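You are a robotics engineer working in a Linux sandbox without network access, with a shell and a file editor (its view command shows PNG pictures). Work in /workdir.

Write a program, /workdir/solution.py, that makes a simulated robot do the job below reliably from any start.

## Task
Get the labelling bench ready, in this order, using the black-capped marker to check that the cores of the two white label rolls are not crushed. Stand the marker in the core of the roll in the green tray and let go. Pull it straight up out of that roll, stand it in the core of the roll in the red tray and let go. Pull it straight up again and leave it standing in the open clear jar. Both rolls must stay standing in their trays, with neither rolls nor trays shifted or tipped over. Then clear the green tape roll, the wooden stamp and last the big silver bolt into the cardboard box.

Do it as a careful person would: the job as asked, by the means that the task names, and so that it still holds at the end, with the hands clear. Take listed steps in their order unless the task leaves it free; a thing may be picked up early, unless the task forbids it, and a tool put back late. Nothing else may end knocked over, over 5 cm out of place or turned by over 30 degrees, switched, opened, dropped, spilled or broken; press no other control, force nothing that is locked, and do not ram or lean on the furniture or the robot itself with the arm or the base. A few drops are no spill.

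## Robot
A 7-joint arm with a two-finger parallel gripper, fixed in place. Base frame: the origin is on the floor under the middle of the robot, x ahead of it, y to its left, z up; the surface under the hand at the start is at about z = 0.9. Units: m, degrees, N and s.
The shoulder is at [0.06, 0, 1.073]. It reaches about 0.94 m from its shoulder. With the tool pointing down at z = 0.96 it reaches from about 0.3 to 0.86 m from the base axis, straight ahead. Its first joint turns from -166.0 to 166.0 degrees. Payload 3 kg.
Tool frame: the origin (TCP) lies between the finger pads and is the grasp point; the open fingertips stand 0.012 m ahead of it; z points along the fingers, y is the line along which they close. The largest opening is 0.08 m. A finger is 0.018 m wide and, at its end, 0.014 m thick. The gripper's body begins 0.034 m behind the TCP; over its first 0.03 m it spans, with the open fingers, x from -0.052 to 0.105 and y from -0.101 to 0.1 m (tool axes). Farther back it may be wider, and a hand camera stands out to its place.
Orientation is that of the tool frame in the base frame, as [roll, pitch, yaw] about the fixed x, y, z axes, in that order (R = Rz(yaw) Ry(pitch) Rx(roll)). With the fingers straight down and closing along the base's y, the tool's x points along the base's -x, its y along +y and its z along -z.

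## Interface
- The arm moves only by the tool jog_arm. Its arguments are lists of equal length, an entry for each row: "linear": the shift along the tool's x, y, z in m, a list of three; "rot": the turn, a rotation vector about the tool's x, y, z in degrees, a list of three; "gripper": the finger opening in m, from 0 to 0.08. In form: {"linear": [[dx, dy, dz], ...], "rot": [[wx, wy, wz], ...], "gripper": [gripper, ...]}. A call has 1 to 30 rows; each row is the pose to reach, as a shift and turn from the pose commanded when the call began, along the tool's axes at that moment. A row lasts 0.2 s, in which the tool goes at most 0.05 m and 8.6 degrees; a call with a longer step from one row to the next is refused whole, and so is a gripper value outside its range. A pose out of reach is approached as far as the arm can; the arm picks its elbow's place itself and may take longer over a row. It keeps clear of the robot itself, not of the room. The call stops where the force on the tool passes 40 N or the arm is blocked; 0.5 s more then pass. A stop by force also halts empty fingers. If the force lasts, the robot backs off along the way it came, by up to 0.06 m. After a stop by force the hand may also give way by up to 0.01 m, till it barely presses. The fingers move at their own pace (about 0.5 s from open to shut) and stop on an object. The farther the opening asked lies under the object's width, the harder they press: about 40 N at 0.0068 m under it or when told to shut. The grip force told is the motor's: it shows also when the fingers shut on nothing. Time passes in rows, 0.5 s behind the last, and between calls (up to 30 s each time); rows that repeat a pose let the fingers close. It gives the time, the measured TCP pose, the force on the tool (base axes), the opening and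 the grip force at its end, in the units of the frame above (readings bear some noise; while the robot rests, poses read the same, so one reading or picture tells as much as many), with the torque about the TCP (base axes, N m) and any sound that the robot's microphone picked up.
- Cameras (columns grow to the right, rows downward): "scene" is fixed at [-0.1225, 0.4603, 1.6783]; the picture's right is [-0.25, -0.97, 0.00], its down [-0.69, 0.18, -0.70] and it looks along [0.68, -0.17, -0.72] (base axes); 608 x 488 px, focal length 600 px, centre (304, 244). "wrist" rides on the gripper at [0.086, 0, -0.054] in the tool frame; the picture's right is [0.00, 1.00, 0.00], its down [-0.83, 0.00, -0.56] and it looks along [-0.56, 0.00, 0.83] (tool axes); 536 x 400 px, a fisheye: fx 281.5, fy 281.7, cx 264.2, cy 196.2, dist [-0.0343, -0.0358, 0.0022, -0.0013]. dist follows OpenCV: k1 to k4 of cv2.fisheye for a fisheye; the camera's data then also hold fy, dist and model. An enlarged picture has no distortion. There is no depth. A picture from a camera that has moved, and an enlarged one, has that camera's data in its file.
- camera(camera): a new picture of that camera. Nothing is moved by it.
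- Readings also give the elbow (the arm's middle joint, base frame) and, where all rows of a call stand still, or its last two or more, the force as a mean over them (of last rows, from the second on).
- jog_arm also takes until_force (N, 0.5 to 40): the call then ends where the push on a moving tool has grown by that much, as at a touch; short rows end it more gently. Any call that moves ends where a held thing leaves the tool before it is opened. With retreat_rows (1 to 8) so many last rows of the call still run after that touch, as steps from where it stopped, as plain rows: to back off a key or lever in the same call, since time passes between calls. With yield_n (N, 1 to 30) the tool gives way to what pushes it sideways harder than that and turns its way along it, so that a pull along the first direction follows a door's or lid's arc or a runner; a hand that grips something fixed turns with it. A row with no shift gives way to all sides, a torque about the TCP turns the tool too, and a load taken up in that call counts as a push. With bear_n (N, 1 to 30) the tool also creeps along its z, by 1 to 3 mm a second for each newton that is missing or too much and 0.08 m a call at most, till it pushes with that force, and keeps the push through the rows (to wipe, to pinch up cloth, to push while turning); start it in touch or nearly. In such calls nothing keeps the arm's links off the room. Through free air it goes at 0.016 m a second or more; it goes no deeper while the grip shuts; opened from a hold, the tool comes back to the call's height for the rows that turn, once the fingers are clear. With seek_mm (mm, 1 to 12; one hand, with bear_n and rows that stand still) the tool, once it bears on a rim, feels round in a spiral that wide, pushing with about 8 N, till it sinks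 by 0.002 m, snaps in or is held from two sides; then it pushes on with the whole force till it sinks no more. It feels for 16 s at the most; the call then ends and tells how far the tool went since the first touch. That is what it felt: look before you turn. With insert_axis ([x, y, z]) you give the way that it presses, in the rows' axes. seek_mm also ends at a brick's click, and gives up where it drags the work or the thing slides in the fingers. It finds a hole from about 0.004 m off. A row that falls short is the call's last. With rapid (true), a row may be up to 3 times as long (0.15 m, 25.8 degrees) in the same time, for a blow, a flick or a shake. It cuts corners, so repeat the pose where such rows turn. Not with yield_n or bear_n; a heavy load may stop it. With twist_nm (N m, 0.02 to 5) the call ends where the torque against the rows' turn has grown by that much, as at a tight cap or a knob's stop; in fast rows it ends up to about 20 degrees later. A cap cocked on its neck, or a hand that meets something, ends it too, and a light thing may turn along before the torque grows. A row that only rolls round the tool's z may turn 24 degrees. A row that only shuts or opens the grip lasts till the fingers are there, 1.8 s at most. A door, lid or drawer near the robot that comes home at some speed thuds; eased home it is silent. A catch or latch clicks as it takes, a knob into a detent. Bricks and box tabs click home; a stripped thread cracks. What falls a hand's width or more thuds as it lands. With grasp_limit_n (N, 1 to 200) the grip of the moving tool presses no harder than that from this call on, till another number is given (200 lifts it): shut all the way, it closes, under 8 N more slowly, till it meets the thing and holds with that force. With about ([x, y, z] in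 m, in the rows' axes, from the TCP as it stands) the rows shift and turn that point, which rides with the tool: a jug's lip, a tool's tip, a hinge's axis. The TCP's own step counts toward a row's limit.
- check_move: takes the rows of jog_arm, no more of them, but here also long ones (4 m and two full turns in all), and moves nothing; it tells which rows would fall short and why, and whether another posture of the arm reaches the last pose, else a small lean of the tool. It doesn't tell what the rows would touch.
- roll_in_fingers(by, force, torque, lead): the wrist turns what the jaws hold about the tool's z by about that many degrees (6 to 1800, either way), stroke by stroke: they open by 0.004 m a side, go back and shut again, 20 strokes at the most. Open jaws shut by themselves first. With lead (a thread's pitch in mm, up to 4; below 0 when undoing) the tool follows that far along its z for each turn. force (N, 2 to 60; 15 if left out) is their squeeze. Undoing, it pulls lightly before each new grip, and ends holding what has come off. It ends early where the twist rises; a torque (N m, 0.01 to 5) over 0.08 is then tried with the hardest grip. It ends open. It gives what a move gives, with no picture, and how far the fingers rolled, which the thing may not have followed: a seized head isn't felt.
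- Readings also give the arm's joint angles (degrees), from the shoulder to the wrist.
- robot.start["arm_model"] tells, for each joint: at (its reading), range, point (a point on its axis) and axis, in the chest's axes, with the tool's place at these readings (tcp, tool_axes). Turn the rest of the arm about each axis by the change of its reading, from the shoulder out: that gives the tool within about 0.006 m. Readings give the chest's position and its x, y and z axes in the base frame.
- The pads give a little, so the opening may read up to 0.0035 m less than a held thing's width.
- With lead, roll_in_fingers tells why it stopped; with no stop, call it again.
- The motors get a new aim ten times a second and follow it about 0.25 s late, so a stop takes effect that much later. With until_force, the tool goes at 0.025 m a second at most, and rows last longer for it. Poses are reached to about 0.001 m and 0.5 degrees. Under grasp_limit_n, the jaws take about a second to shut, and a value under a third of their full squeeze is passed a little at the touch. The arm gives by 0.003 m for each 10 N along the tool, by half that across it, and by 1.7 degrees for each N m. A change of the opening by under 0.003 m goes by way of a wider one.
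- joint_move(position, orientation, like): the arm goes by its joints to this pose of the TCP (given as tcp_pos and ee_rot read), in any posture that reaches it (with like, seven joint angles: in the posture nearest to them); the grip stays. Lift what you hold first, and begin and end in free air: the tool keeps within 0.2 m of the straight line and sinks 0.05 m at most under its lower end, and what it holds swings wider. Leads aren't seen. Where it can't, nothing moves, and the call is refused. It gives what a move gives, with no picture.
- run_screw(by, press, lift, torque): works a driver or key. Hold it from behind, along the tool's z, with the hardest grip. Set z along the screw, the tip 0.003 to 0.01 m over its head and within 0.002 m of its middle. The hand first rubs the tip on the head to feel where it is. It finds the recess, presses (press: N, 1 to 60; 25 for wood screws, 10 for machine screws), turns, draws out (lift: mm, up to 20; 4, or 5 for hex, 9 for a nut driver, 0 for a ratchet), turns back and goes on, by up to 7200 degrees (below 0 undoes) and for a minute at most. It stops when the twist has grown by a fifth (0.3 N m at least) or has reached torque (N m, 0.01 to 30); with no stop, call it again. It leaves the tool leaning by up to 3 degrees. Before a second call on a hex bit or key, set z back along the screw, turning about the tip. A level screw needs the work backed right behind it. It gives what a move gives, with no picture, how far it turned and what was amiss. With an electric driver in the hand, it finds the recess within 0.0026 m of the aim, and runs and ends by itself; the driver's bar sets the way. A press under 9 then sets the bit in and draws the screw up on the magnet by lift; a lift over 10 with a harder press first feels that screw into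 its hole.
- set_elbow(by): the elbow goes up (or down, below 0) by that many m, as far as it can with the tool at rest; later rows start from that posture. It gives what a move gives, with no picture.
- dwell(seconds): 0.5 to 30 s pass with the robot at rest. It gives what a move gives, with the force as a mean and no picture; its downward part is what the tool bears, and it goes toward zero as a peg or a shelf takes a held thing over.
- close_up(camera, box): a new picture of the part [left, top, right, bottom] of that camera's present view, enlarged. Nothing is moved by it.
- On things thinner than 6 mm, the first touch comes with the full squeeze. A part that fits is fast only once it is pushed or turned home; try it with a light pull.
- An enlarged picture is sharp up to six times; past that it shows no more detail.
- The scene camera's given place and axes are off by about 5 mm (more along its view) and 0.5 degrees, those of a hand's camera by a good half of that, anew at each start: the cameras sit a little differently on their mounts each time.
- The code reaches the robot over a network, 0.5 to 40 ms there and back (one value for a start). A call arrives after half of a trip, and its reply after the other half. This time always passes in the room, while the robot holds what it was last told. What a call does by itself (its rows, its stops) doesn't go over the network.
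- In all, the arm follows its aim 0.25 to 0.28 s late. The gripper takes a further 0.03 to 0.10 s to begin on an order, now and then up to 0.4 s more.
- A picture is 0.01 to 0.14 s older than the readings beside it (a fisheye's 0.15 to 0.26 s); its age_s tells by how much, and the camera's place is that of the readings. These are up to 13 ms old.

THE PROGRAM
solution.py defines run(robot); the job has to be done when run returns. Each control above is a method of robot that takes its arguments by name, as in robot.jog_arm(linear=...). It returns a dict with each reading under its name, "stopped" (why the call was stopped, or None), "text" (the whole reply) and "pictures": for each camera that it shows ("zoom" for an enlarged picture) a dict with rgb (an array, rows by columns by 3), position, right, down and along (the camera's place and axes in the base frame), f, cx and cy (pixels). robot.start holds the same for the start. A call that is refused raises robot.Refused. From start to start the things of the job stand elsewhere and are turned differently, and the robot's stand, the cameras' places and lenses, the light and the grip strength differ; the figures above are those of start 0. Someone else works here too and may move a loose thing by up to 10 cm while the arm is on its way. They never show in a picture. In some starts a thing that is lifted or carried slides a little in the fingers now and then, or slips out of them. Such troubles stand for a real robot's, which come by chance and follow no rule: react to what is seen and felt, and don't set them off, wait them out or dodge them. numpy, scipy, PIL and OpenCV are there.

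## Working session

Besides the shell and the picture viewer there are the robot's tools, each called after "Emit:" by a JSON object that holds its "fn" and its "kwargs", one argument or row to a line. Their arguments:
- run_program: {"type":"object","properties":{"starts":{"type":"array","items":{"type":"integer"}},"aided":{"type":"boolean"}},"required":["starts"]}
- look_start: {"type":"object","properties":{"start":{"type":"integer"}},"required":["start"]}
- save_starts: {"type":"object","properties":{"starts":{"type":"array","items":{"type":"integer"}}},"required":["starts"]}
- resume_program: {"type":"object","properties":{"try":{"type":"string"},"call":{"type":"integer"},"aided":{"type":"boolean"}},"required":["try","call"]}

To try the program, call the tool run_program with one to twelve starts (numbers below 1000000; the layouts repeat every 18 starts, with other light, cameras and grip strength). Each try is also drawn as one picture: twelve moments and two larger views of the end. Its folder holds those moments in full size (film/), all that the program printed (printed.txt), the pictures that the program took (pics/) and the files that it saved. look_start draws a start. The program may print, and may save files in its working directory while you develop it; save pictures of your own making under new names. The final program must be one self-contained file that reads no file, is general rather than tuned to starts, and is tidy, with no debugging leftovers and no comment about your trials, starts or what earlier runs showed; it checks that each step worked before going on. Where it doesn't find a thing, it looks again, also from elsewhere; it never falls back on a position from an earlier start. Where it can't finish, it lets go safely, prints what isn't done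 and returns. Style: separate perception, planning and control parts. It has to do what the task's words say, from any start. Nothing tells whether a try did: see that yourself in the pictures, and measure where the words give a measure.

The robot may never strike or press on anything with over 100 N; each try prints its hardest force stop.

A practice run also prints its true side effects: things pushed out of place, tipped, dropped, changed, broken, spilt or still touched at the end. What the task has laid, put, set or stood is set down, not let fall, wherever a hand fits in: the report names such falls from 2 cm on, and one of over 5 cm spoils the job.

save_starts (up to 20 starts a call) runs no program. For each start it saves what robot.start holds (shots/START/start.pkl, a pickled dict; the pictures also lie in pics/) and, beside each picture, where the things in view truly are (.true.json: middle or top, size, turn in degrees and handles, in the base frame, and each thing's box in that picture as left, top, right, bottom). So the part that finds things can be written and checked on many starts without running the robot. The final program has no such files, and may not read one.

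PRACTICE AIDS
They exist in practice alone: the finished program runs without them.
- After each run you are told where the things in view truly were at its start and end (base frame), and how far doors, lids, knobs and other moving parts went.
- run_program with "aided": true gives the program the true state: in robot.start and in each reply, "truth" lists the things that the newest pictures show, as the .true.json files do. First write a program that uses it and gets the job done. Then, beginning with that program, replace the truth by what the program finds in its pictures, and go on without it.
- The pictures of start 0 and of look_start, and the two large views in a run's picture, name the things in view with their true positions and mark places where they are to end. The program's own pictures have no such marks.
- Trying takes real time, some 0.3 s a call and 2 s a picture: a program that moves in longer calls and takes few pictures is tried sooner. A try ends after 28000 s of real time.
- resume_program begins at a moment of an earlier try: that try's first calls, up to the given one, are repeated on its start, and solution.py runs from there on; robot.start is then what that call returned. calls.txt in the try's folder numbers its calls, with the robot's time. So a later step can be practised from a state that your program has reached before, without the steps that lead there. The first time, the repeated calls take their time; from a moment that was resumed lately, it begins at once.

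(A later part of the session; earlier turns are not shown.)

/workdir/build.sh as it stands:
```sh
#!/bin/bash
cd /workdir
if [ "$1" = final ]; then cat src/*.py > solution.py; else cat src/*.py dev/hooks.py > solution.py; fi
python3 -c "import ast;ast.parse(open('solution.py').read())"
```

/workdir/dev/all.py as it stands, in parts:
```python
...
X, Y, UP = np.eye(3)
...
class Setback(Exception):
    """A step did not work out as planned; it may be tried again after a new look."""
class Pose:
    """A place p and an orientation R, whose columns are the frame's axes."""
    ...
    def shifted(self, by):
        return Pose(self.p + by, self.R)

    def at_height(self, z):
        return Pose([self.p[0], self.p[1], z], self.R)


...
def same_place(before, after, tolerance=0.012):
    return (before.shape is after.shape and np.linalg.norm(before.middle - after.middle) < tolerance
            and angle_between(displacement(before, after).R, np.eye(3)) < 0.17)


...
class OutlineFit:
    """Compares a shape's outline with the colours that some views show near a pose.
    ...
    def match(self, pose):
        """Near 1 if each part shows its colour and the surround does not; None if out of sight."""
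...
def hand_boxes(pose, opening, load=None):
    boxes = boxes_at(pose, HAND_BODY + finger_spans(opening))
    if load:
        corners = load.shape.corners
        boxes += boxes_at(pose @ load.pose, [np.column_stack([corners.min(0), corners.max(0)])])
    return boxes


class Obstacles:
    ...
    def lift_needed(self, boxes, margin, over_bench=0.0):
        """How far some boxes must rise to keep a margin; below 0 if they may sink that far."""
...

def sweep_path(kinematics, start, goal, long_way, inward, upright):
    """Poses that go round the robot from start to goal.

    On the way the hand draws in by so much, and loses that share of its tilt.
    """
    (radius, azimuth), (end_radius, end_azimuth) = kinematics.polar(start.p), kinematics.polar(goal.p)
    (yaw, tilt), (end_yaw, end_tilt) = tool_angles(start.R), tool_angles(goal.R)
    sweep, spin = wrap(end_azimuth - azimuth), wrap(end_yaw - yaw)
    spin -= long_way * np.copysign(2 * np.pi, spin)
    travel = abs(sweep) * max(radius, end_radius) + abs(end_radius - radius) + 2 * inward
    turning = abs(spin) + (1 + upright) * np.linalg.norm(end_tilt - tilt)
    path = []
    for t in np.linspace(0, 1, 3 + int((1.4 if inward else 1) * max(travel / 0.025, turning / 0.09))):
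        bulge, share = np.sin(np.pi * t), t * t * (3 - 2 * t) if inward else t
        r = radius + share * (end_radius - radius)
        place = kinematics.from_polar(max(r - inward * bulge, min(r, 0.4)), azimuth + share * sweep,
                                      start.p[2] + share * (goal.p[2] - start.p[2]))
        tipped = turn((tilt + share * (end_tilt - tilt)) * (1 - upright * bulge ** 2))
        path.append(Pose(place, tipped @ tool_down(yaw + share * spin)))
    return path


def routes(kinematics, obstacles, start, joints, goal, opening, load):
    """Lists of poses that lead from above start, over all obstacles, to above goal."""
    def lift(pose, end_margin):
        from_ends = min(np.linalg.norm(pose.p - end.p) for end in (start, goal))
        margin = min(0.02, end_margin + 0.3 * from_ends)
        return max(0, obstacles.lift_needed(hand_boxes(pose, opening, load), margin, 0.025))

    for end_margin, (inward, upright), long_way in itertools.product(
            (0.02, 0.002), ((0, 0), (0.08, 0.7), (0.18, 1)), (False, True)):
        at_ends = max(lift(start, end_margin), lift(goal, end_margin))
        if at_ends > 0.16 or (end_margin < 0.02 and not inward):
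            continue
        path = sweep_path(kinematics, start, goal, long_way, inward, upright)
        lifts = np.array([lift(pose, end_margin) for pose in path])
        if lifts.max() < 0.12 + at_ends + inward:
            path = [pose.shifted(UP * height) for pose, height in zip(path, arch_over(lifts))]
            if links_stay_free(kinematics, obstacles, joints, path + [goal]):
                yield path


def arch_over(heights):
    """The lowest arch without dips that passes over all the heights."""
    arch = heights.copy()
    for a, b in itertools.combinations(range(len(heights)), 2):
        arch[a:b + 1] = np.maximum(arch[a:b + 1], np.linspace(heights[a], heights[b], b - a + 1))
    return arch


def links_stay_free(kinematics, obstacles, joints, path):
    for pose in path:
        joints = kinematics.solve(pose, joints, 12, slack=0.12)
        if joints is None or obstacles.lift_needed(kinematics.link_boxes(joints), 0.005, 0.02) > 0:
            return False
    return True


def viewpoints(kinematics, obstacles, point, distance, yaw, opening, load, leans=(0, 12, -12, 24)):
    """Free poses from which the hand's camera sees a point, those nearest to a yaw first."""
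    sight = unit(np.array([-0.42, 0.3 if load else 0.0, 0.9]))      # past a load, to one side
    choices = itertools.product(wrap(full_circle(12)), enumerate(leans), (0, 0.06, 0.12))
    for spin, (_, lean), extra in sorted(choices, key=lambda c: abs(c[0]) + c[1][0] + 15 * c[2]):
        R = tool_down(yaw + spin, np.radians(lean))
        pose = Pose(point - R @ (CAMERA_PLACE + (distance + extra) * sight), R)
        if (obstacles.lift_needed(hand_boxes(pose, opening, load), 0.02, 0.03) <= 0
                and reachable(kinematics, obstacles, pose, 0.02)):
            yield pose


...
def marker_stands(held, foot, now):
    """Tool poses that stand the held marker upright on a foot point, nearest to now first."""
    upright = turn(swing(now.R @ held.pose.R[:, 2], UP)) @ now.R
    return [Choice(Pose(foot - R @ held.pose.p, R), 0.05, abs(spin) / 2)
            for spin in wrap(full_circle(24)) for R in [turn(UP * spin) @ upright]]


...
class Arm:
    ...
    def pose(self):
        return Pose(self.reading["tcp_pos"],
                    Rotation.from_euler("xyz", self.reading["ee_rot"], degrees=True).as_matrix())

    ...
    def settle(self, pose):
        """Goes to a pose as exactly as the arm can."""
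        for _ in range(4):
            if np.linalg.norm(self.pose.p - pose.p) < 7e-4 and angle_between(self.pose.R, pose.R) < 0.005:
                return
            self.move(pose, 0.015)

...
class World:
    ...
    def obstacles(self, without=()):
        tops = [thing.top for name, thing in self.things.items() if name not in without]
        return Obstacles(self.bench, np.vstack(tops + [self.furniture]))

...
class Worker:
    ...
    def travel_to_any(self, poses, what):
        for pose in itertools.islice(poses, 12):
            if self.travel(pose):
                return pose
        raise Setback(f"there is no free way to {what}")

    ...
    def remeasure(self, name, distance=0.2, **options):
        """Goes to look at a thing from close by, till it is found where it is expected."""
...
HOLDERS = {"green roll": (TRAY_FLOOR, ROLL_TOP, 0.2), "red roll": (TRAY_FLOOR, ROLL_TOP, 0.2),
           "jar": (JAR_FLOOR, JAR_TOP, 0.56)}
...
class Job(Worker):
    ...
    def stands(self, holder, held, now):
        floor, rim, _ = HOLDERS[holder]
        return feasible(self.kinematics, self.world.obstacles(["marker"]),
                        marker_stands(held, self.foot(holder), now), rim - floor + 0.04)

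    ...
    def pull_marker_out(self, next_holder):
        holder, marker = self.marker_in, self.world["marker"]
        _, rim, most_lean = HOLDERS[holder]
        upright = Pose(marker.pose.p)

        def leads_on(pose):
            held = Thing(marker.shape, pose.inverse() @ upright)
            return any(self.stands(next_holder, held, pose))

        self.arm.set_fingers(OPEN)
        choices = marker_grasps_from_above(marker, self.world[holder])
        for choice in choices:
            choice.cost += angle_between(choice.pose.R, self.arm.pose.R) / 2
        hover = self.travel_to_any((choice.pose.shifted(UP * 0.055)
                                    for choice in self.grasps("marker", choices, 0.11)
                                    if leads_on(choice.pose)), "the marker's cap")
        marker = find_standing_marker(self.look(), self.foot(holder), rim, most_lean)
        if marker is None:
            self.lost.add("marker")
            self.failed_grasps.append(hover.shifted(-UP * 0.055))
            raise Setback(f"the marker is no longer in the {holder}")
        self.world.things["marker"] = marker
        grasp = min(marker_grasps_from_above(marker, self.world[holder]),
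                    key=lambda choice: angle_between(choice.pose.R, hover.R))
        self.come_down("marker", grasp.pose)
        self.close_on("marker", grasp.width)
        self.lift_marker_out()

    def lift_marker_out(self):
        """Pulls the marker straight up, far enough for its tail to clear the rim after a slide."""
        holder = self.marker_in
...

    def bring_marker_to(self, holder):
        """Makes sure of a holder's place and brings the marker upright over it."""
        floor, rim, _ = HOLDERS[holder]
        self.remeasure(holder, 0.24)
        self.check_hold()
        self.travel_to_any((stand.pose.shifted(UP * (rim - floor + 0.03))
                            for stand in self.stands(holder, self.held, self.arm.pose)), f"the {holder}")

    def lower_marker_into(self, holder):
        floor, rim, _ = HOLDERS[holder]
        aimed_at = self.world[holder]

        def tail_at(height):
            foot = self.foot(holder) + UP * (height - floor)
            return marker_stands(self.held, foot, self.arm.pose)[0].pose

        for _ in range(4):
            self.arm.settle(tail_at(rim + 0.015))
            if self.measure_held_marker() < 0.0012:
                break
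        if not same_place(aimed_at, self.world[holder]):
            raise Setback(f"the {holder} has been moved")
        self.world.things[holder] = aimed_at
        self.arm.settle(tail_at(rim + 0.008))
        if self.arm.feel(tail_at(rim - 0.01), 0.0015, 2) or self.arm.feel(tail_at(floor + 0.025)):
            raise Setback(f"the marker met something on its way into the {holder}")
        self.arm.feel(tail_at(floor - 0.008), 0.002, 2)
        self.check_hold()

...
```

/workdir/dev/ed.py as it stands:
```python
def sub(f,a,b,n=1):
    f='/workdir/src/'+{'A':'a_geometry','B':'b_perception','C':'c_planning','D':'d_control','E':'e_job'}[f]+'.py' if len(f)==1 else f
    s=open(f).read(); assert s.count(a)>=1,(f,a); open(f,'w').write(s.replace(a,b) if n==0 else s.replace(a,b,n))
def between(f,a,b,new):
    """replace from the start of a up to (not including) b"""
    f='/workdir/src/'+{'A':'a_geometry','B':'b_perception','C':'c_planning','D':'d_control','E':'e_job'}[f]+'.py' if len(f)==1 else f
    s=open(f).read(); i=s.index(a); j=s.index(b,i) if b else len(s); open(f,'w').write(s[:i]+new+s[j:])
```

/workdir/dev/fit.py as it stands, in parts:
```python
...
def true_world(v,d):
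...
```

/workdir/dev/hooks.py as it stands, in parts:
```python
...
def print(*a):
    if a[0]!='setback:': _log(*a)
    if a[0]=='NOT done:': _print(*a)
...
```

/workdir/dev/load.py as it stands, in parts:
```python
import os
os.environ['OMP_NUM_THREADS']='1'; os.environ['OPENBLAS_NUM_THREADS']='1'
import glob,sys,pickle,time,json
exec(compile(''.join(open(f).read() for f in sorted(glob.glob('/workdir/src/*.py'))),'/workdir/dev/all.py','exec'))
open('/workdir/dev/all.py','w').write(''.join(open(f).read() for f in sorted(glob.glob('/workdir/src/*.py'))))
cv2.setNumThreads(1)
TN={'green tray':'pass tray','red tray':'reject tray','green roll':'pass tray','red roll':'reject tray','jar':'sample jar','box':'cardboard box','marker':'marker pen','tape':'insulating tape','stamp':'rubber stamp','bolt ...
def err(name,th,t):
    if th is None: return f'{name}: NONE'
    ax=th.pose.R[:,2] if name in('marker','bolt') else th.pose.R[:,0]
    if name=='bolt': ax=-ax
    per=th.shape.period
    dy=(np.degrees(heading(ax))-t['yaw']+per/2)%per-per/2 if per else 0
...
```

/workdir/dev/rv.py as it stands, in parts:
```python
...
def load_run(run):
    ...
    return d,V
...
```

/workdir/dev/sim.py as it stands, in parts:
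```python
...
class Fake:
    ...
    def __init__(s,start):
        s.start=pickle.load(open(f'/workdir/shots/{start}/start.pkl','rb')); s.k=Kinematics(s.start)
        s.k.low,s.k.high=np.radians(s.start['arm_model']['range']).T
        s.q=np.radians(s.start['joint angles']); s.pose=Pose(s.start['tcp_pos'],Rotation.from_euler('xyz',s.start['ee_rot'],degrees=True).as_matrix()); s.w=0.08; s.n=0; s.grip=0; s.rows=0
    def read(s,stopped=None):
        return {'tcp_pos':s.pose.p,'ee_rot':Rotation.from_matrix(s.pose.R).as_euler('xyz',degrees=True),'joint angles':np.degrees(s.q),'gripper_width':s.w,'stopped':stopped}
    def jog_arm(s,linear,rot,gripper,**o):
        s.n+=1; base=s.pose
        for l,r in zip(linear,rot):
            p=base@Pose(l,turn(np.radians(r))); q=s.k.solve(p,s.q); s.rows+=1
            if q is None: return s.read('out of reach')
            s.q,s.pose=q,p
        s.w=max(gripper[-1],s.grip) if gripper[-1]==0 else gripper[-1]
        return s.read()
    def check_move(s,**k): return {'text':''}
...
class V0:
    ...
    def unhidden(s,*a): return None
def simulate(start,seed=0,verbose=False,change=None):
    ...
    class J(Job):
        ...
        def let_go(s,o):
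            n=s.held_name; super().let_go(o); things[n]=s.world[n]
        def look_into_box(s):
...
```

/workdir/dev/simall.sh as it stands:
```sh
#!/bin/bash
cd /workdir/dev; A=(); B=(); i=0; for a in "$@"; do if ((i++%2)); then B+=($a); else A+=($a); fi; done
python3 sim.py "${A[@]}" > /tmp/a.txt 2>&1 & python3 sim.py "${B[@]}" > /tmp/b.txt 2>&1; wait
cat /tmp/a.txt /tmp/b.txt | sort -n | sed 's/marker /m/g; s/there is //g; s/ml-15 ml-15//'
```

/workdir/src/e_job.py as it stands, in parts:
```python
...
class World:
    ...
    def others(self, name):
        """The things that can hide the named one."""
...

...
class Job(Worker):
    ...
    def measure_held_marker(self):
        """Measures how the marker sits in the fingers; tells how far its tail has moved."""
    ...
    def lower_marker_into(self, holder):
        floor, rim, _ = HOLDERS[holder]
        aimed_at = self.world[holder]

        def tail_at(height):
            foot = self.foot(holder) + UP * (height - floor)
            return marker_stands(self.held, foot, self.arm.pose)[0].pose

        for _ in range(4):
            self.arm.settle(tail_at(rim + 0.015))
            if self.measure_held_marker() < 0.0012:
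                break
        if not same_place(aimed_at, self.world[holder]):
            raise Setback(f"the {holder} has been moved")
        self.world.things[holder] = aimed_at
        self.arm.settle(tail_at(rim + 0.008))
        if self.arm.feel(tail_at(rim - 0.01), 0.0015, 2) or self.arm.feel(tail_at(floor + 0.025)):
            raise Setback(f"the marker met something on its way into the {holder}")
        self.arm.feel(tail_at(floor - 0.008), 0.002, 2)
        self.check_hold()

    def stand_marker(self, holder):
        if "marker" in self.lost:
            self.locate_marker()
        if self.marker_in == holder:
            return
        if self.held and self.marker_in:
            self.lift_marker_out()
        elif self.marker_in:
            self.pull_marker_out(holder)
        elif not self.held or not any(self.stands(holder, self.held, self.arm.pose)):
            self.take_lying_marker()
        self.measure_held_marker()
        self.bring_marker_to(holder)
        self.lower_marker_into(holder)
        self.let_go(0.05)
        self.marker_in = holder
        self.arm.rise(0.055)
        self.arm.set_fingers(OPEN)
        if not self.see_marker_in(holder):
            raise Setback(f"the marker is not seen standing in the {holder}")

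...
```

View /tmp/a.png

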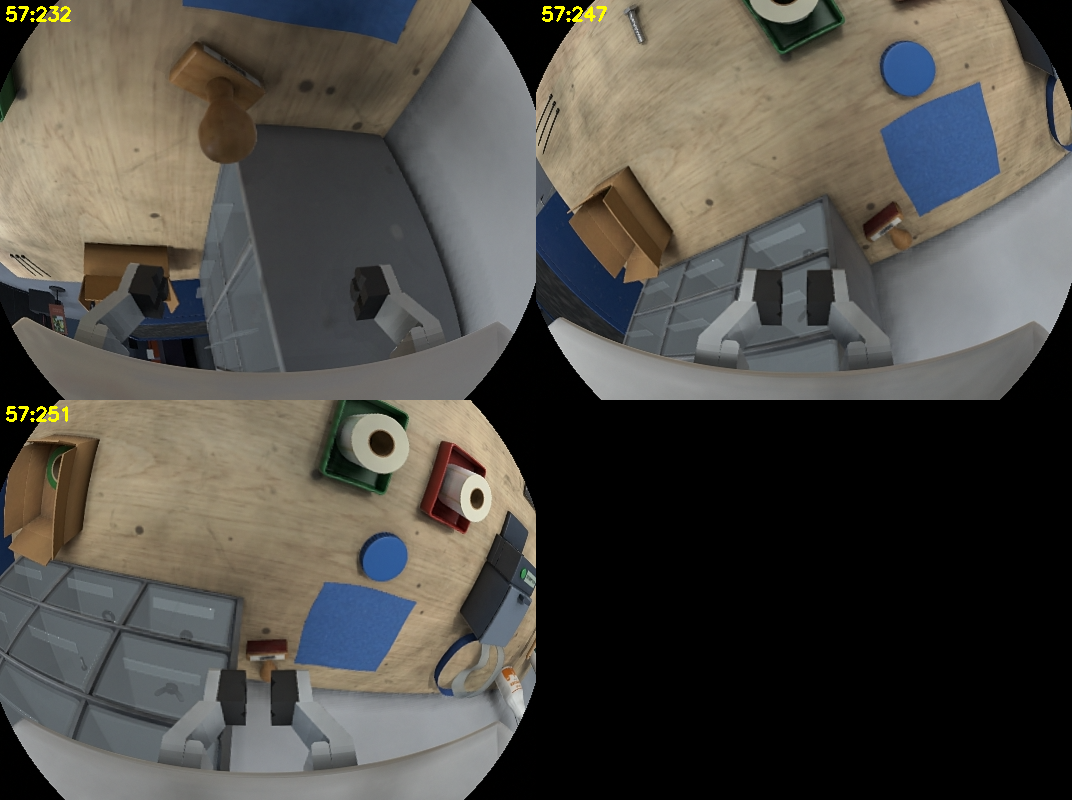

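```bash
cd /workdir; for f in $(grep -l "left the tool\|slipped out" runs/*/log.txt); do echo "== $f"; grep -A6 "STOP.*left the tool\|SETBACK.*slipped out" $f | grep "let go\|NEARBY\|see in\|TRUTH" | cut -c1-150 | head -4; done; ls -d runs/*/log.txt | wc -l; grep -h "TRUTH moved\|TRACKED" runs/*/log.txt | grep -v "marker\|tape\|stamp\|bolt" | cut -c1-140
```

```text
== runs/008_start0/log.txt
[240 511s] let go bolt p[0.6739 0.4119 0.9558] yaw25 lean14 q[  30   34    4   91   -7   42 -166] w0.0 [-0.3, -0.2, -1.5] low z 0.94
== runs/008_start3/log.txt
[187 375s] let go stamp p[0.7365 0.3001 1.0629] yaw-131 lean-7 q[ 22  32   2  75   2  66 -26] w0.0 [1.2, -2.6, 0.5] low z 0.9946
== runs/010_start10/log.txt
[48 139s] let go marker p[0.3726 0.3766 0.9711] yaw-101 lean0 q[ 36  -2  14 137   0  45 -28] w0.0 [0.3, 0.6, -0.9] low z 0.9577
[56 156s] NEARBY True marker:-1.3,-0.1,0.8 m0.79 [-0.16  0.99  0.  ] 0
== runs/011_start21/log.txt
[167 312s] let go tape p[0.6618 0.1387 1.0023] yaw-87 lean0 q[ 26  16 -14 108   4  57 -83] w0.0002 [0.1, 1.3, -0.2] low z 0.9784
[175 331s] NEARBY True tape:0.2,0.1,1.2 m0.76 [0. 0. 1.] 0
[192 354s] TRUTH moved insulating tape [0.669, 0.137, 0.909] [0.671, 0.137, 0.91] 126.0 0
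== runs/012_start36/log.txt
[44 128s] let go marker p[0.3908 0.2847 0.9493] yaw48 lean26 q[  60  -13  -23  164  -10    2 -182] w0.0 [0.6, -0.1, 0.1] low z 0.9324
[53 153s] NEARBY True marker:1.5,-1.7,1.5 m0.83 [-0.65 -0.76  0.  ] 0
== runs/012_start44/log.txt
[264 464s] let go bolt p[0.4841 0.1429 0.9437] yaw-24 lean10 q[  36   -8  -17  151  -18   31 -122] w0.0001 [0.5, 0.7, -0.4] low z 0.9284
[273 486s] NEARBY True bolt:1.0,-1.2,-1.5 m0.76 [-0.9   0.43  0.  ] 0
== runs/012_start49/log.txt
[256 457s] let go bolt p[0.5019 0.2827 0.9441] yaw-156 lean-0 q[ 35   6  -2 131   0  42   8] w0.0 [0.7, -0.9, -0.5] low z 0.9315
[264 472s] NEARBY True bolt:4.9,-0.2,2.6 m0.80 [0.96 0.29 0.  ] 119
== runs/017_start58/log.txt
[264 420s] let go bolt p[0.3438 0.3789 0.9993] yaw-94 lean0 q[ 36  -7  16 138   3  49 -35] w0.0002 [1.1, -1.5, 0.1] low z 0.985
[274 437s] NEARBY True bolt:0.9,1.6,-1.5 m0.83 [-0.5   0.86  0.  ] 0
== runs/019_start57/log.txt
[242 427s] let go stamp p[0.68   0.4573 1.1716] yaw159 lean-14 q[ 54  39 -27  54   8  77  54] w0.0001 [0.1, -0.8, -1.0] low z 1.1084
[251 436s] NEARBY True stamp:-0.1,1.0,0.8 m0.67 [0.46 0.89 0.03] 89
== runs/019_start79/log.txt
[271 454s] let go bolt p[0.7397 0.1735 1.0213] yaw-106 lean0 q[ 10  30   6  84  -3  67 -58] w0.0 [0.8, -0.2, 0.4] low z 1.0073
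[281 472s] NEARBY True bolt:0.8,-0.5,2.3 m0.72 [0.94 0.33 0.  ] 172
58
[205 383s] TRACKED 9mm box:0.6,0.3,1.0 m0.88
[271 472s] TRACKED 24mm box:0.6,-0.0,2.0 m0.85
[186 309s] TRUTH moved cardboard box [0.712, 0.151, 0.944] [0.707, 0.148, 0.944] -159.0 0
```

```bash
cd /workdir; cp -r src /tmp/src_v019; cd dev; cat > /tmp/e.py <<'E'
import sys; sys.path.insert(0,'/workdir/dev')
from ed import *
between('C','def routes(','def links_stay_free','''def routes(kinematics, obstacles, start, joints, goal, opening, load):
    """Lists of poses that lead from above start, over all obstacles, to above goal.

    A load goes by the lowest way, so that it has the least way to fall if it slips.
    """
    def lift(pose, end_margin):
        from_ends = min(np.linalg.norm(pose.p - end.p) for end in (start, goal))
        margin = min(0.02, end_margin + 0.3 * from_ends)
        return obstacles.lift_needed(hand_boxes(pose, opening, load), margin, 0.025)

    def candidates(end_margin, detours):
        at_ends = max(0, lift(start, end_margin), lift(goal, end_margin))
        for (inward, upright), long_way in itertools.product(detours, (False, True)):
            path = sweep_path(kinematics, start, goal, long_way, inward, upright)
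            level = np.array([pose.p[2] for pose in path])
            lifts = np.array([lift(pose, end_margin) for pose in path])
            if at_ends < 0.16 and lifts.max() < 0.12 + at_ends + inward:
                profiles = [level + arch_over(np.maximum(lifts, 0))]
                if load:
                    profiles.append(ramps_over(level + lifts, level[0], level[-1]))
                for heights in profiles:
                    yield [pose.at_height(z) for pose, z in zip(path, heights)]

    def loftiness(path):
        heights = [pose.p[2] for pose in path]
        return np.max(heights) + np.mean(heights) + 0.001 * len(path)

    for end_margin, detours in ((0.02, DETOURS), (0.002, DETOURS[1:])):
        paths = candidates(end_margin, detours)
        for path in sorted(paths, key=loftiness) if load else paths:
            if links_stay_free(kinematics, obstacles, joints, path + [goal]):
                yield path


def arch_over(heights):
    """The lowest arch without dips that passes over all the heights."""
    arch = heights.copy()
    for a, b in itertools.combinations(range(len(heights)), 2):
        arch[a:b + 1] = np.maximum(arch[a:b + 1], np.linspace(heights[a], heights[b], b - a + 1))
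    return arch


def ramps_over(heights, first, last):
    """A low way from a first to a last height, with ramps over all the heights between."""
    heights = np.maximum(heights, min(first, last))
    heights[[0, -1]] = np.maximum(heights[[0, -1]], [first, last])
    steps = np.arange(len(heights))
    return np.max(heights - 0.02 * np.maximum(0, np.abs(steps - steps[:, None]) - 1), axis=1)


''')
sub('C','''def sweep_path(''','''DETOURS = ((0, 0), (0.08, 0.7), (0.18, 1))      # inward and upright, as sweep_path takes them


def sweep_path(''')
sub('C','(0, 0.06, 0.12))','(0, 0.06, 0.12, 0.2))')
between('E','    def bring_marker_to(','    def lower_marker_into','''    def bring_marker_to(self, holder):
        """Brings the marker upright over a holder."""
        floor, rim, _ = HOLDERS[holder]
        self.travel_to_any((stand.pose.shifted(UP * (rim - floor + 0.03))
                            for stand in self.stands(holder, self.held, self.arm.pose)), f"the {holder}")

''')
sub('E','''            self.lift_marker_out()
        elif self.marker_in:
''','''            self.lift_marker_out()
        self.remeasure(holder, 0.24)
        if self.marker_in:
''')
sub('/workdir/dev/sim.py',"s.q,s.pose=q,p\n","s.q,s.pose=q,p\n            if s.w<0.04 and gripper[-1]==0: s.zs.append(p.p[2])\n")
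sub('/workdir/dev/sim.py',"s.rows=0\n","s.rows=0; s.zs=[]\n")
sub('/workdir/dev/sim.py',"n=s.held_name; super().let_go(o);","n=s.held_name; log.append(f'z{max(R.zs)-0.9:.2f}/{np.mean(R.zs)-0.9:.2f}/{len(R.zs)}'); R.zs=[]; super().let_go(o);")
E
python3 /tmp/e.py; ./simall.sh 0 1 2 3 4 5 6 7 8 9 10 11 12 13 14 15 16 17 2>&1 | sed 's/ l-\?[0-9]*//g; s/ f[0-9]* c[0-9.]*//g; s/ ->//g' | cut -c1-220
```

```text
                                  ~~~^^^^^^
    n=s.held_name;og.append(f'z{max(R.zs)-0.9:.2f}/{np.mean(R.zs)-0.9:.2f}/{len(R.zs)}'); R.zs=[]; super().let_go(o); things[n]=s.world[n]
    self.let_go(place.opening)
    self.lower_into_box(name, self.carry_over_box(name))
    step()
    ~~~~^^
    ~~~~~~~~~~~^^^^^^^^^^^^^^^
    ~~~~~~~~~~~~~~~~~~~^^^^^^^^^^^^^^^^^^^^^^^^^^^^^^^^^
  File "/workdir/dev/all.py",ine 1960, inower_into_box
  File "/workdir/dev/all.py",ine 1977, in put_in_box
  File "/workdir/dev/sim.py",ine 79, inet_go
0 0 OK   35s r0.59 ml26 z0.19/0.11/106 ml-15 z0.21/0.16/66 ml-15 z0.23/0.17/71 tape z0.13/0.08/83 stamp z0.17/0.12/74 bolt z0.12/0.08/43
ValueError: max() iterable argument is empty
1 0 OK   37s r0.54 ml32 z0.19/0.13/67 ml-15 z0.21/0.16/67 ml-15 z0.27/0.17/84 tape z0.13/0.10/78 stamp z0.17/0.12/79 bolt z0.12/0.08/90
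2 0 OK   56s r0.84 ml-0 z0.06/0.04/37 ml38 z0.20/0.12/98 ml-15 z0.21/0.16/66 ml-15 z0.23/0.17/70 tape z0.14/0.08/99 stamp z0.17/0.11/78 bolt z0.13/0.07/59
3 0 OK   53s r0.82 ml32 z0.19/0.12/63 ml-15 z0.21/0.16/66 ml-15 z0.23/0.17/75 tape z0.13/0.07/96 stamp z0.17/0.12/71 bolt z0.13/0.07/69
4 0 OK   28s r0.54 ml26 z0.19/0.13/64 ml-15 z0.21/0.16/68 ml-15 z0.23/0.16/69 tape z0.13/0.09/97 stamp z0.18/0.13/68 bolt z0.12/0.08/70
5 0 OK   36s r0.58 ml38 z0.20/0.14/63 ml-15 z0.21/0.16/65 ml-15 z0.23/0.17/78 tape z0.13/0.09/41 stamp z0.17/0.11/54 bolt z0.12/0.07/88
6 0 OK   42s r0.81 ml38 z0.20/0.14/57 ml-15 z0.21/0.16/66 ml-15 z0.23/0.17/73 tape z0.13/0.09/59 stamp z0.17/0.10/76 bolt z0.13/0.07/66
7 0 OK   35s r0.80 ml38 z0.20/0.13/104 ml-15 z0.21/0.16/66 ml-15 z0.23/0.17/79 tape z0.15/0.09/68 stamp z0.17/0.11/107 bolt z0.12/0.07/56
8 0 OK   41s r0.63 ml0 z0.05/0.04/56 ml38 z0.20/0.14/63 ml-15 z0.21/0.16/66 ml-15 z0.23/0.17/75 tape z0.13/0.10/66 stamp z0.17/0.12/69 bolt z0.13/0.07/92
9 0 OK   38s r0.81 ml38 z0.20/0.12/105 ml-15 z0.21/0.16/64 ml-15 z0.23/0.17/74 tape z0.13/0.09/61 stamp z0.17/0.11/87 bolt z0.13/0.07/51
10  attempt
11 0 OK   25s r0.76 ml38 z0.20/0.13/74 ml-15 z0.21/0.16/66 ml-15 z0.23/0.17/75 tape z0.16/0.08/72 stamp z0.17/0.11/76 bolt z0.12/0.07/97
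12 0 OK   51s r0.67 ml38 z0.20/0.13/76 ml-15 z0.21/0.16/65 ml-15 z0.23/0.17/73 tape z0.13/0.07/65 stamp z0.17/0.13/88 bolt z0.12/0.06/93
13 0 OK   43s r0.75 ml38 z0.20/0.14/63 ml-15 z0.21/0.16/65 ml-15 z0.23/0.17/70 tape z0.13/0.07/64 stamp z0.19/0.15/93 bolt z0.12/0.06/73
14 0 OK   39s r0.82 ml38 z0.20/0.13/77 ml-15 z0.21/0.16/65 ml-15 z0.23/0.16/69 tape z0.13/0.08/68 stamp z0.17/0.11/69 bolt z0.12/0.07/62
15 0 OK   50s r0.55 ml38 z0.19/0.13/74 ml-15 z0.21/0.16/66 ml-15 z0.23/0.17/79 tape z0.13/0.09/68 stamp z0.17/0.11/55 bolt z0.13/0.08/80
16 0 OK   40s r0.54 ml-0 z0.12/0.07/78 ml38 z0.20/0.13/76 ml-15 z0.21/0.16/66 ml-15 z0.23/0.17/77 tape z0.13/0.09/79 stamp z0.17/0.11/60 bolt z0.13/0.08/66
17 0 OK   36s r0.73 ml-0 z0.05/0.04/38 ml38 z0.20/0.14/63 ml-15 z0.21/0.16/66 ml-15 z0.23/0.17/77 tape z0.13/0.09/42 stamp z0.17/0.10/75 bolt z0.12/0.07/72
```

```bash
cd /workdir/dev; cat > /tmp/e.py <<'E'
import sys; sys.path.insert(0,'/workdir/dev')
from ed import *
sub('C','load), margin, 0.025)','load), margin, 0.035)')
between('E','    def bring_marker_to(','        self.arm.settle(tail_at(rim + 0.008))','''    def lower_marker_into(self, holder, measured):
        """Stands the held marker in a holder, if that is still where it was measured."""
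        floor, rim, _ = HOLDERS[holder]

        def tail_at(height):
            foot = self.foot(holder) + UP * (height - floor)
            return marker_stands(self.held, foot, self.arm.pose)[0].pose

        stands = self.stands(holder, self.held, self.arm.pose)
        self.travel_to_any((stand.pose.shifted(UP * (rim - floor + 0.03)) for stand in stands),
                           f"the {holder}")
        for _ in range(4):
            self.arm.settle(tail_at(rim + 0.015))
            if self.measure_held_marker() < 0.0012:
                break
        if not same_place(measured, self.world[holder]):
            raise Setback(f"the {holder} has been moved")
        self.world.things[holder] = measured
''')
sub('E','''        self.remeasure(holder, 0.24)
        if self.marker_in:''','''        self.remeasure(holder, 0.24)
        measured = self.world[holder]
        if self.marker_in:''')
sub('E','''        self.bring_marker_to(holder)
        self.lower_marker_into(holder)''','''        self.lower_marker_into(holder, measured)''')
sub('/workdir/dev/sim.py',"if s.w<0.04 and gripper","if gripper")
E
python3 /tmp/e.py; cd ..; ./build.sh; sed -n '/def stand_marker/,/# ---- the box/p' src/e_job.py; cd dev; cat > t12.py <<'E'
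# would a moved holder be noticed from the hover pose?  (share of the holder that is in sight there)
from rv import *
from fit import true_world
for run in sorted(glob.glob('/workdir/runs/019_*'))[:6]:
    d,V=load_run(run); out=[]
    for v in V:
        if not(v.held and v.held[0]=='marker'): continue
        w=true_world(v,d); tail=(v.tool@Pose(*v.held[1:])).p
        for h in HOLDERS:
            if h in w.things and np.linalg.norm((w[h].middle-tail)[:2])<0.008 and tail[2]<1.01:
                names=[h]+([h.replace('roll','tray')] if 'roll' in h else [])
                ms=[OutlineFit([v],[v.unhidden(w.others(n))],w[n].shape,w[n].pose).match(w[n].pose) for n in names]
                out.append(f'{h[:3]}:'+'/'.join('None' if m is None else f'{m:.2f}' for m in ms))
    print(run[-7:],' '.join(out))
E
python3 t12.py
```

```text
    def stand_marker(self, holder):
        if "marker" in self.lost:
            self.locate_marker()
        if self.marker_in == holder:
            return
        if self.held and self.marker_in:
            self.lift_marker_out()
        self.remeasure(holder, 0.24)
        measured = self.world[holder]
        if self.marker_in:
            self.pull_marker_out(holder)
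        elif not self.held or not any(self.stands(holder, self.held, self.arm.pose)):
            self.take_lying_marker()
        self.measure_held_marker()
        self.lower_marker_into(holder, measured)
        self.let_go(0.05)
        self.marker_in = holder
        self.arm.rise(0.055)
        self.arm.set_fingers(OPEN)
        if not self.see_marker_in(holder):
            raise Setback(f"the marker is not seen standing in the {holder}")

    # ---- the box
start50 gre:0.56/None gre:0.54/None gre:0.67/0.82 red:0.55/0.85 red:0.75/0.84 jar:0.77 jar:0.80
start57 gre:0.19/None gre:0.07/None gre:0.55/0.86 red:0.43/0.83 red:0.70/0.84 jar:0.69 jar:0.74
start60 gre:0.58/None gre:0.61/None gre:0.62/0.85 red:0.39/0.84 red:0.74/0.85 jar:0.76
start65 gre:None/None gre:0.42/None gre:0.46/0.87 red:0.24/0.84 red:0.60/0.86 jar:0.69
start74 gre:None/None gre:0.56/None gre:0.53/0.85 red:0.51/0.87 red:0.75/0.85 jar:0.72
start75 gre:0.16/None gre:0.15/None gre:0.52/0.85 red:0.45/0.85 red:0.71/0.87 jar:0.70
```

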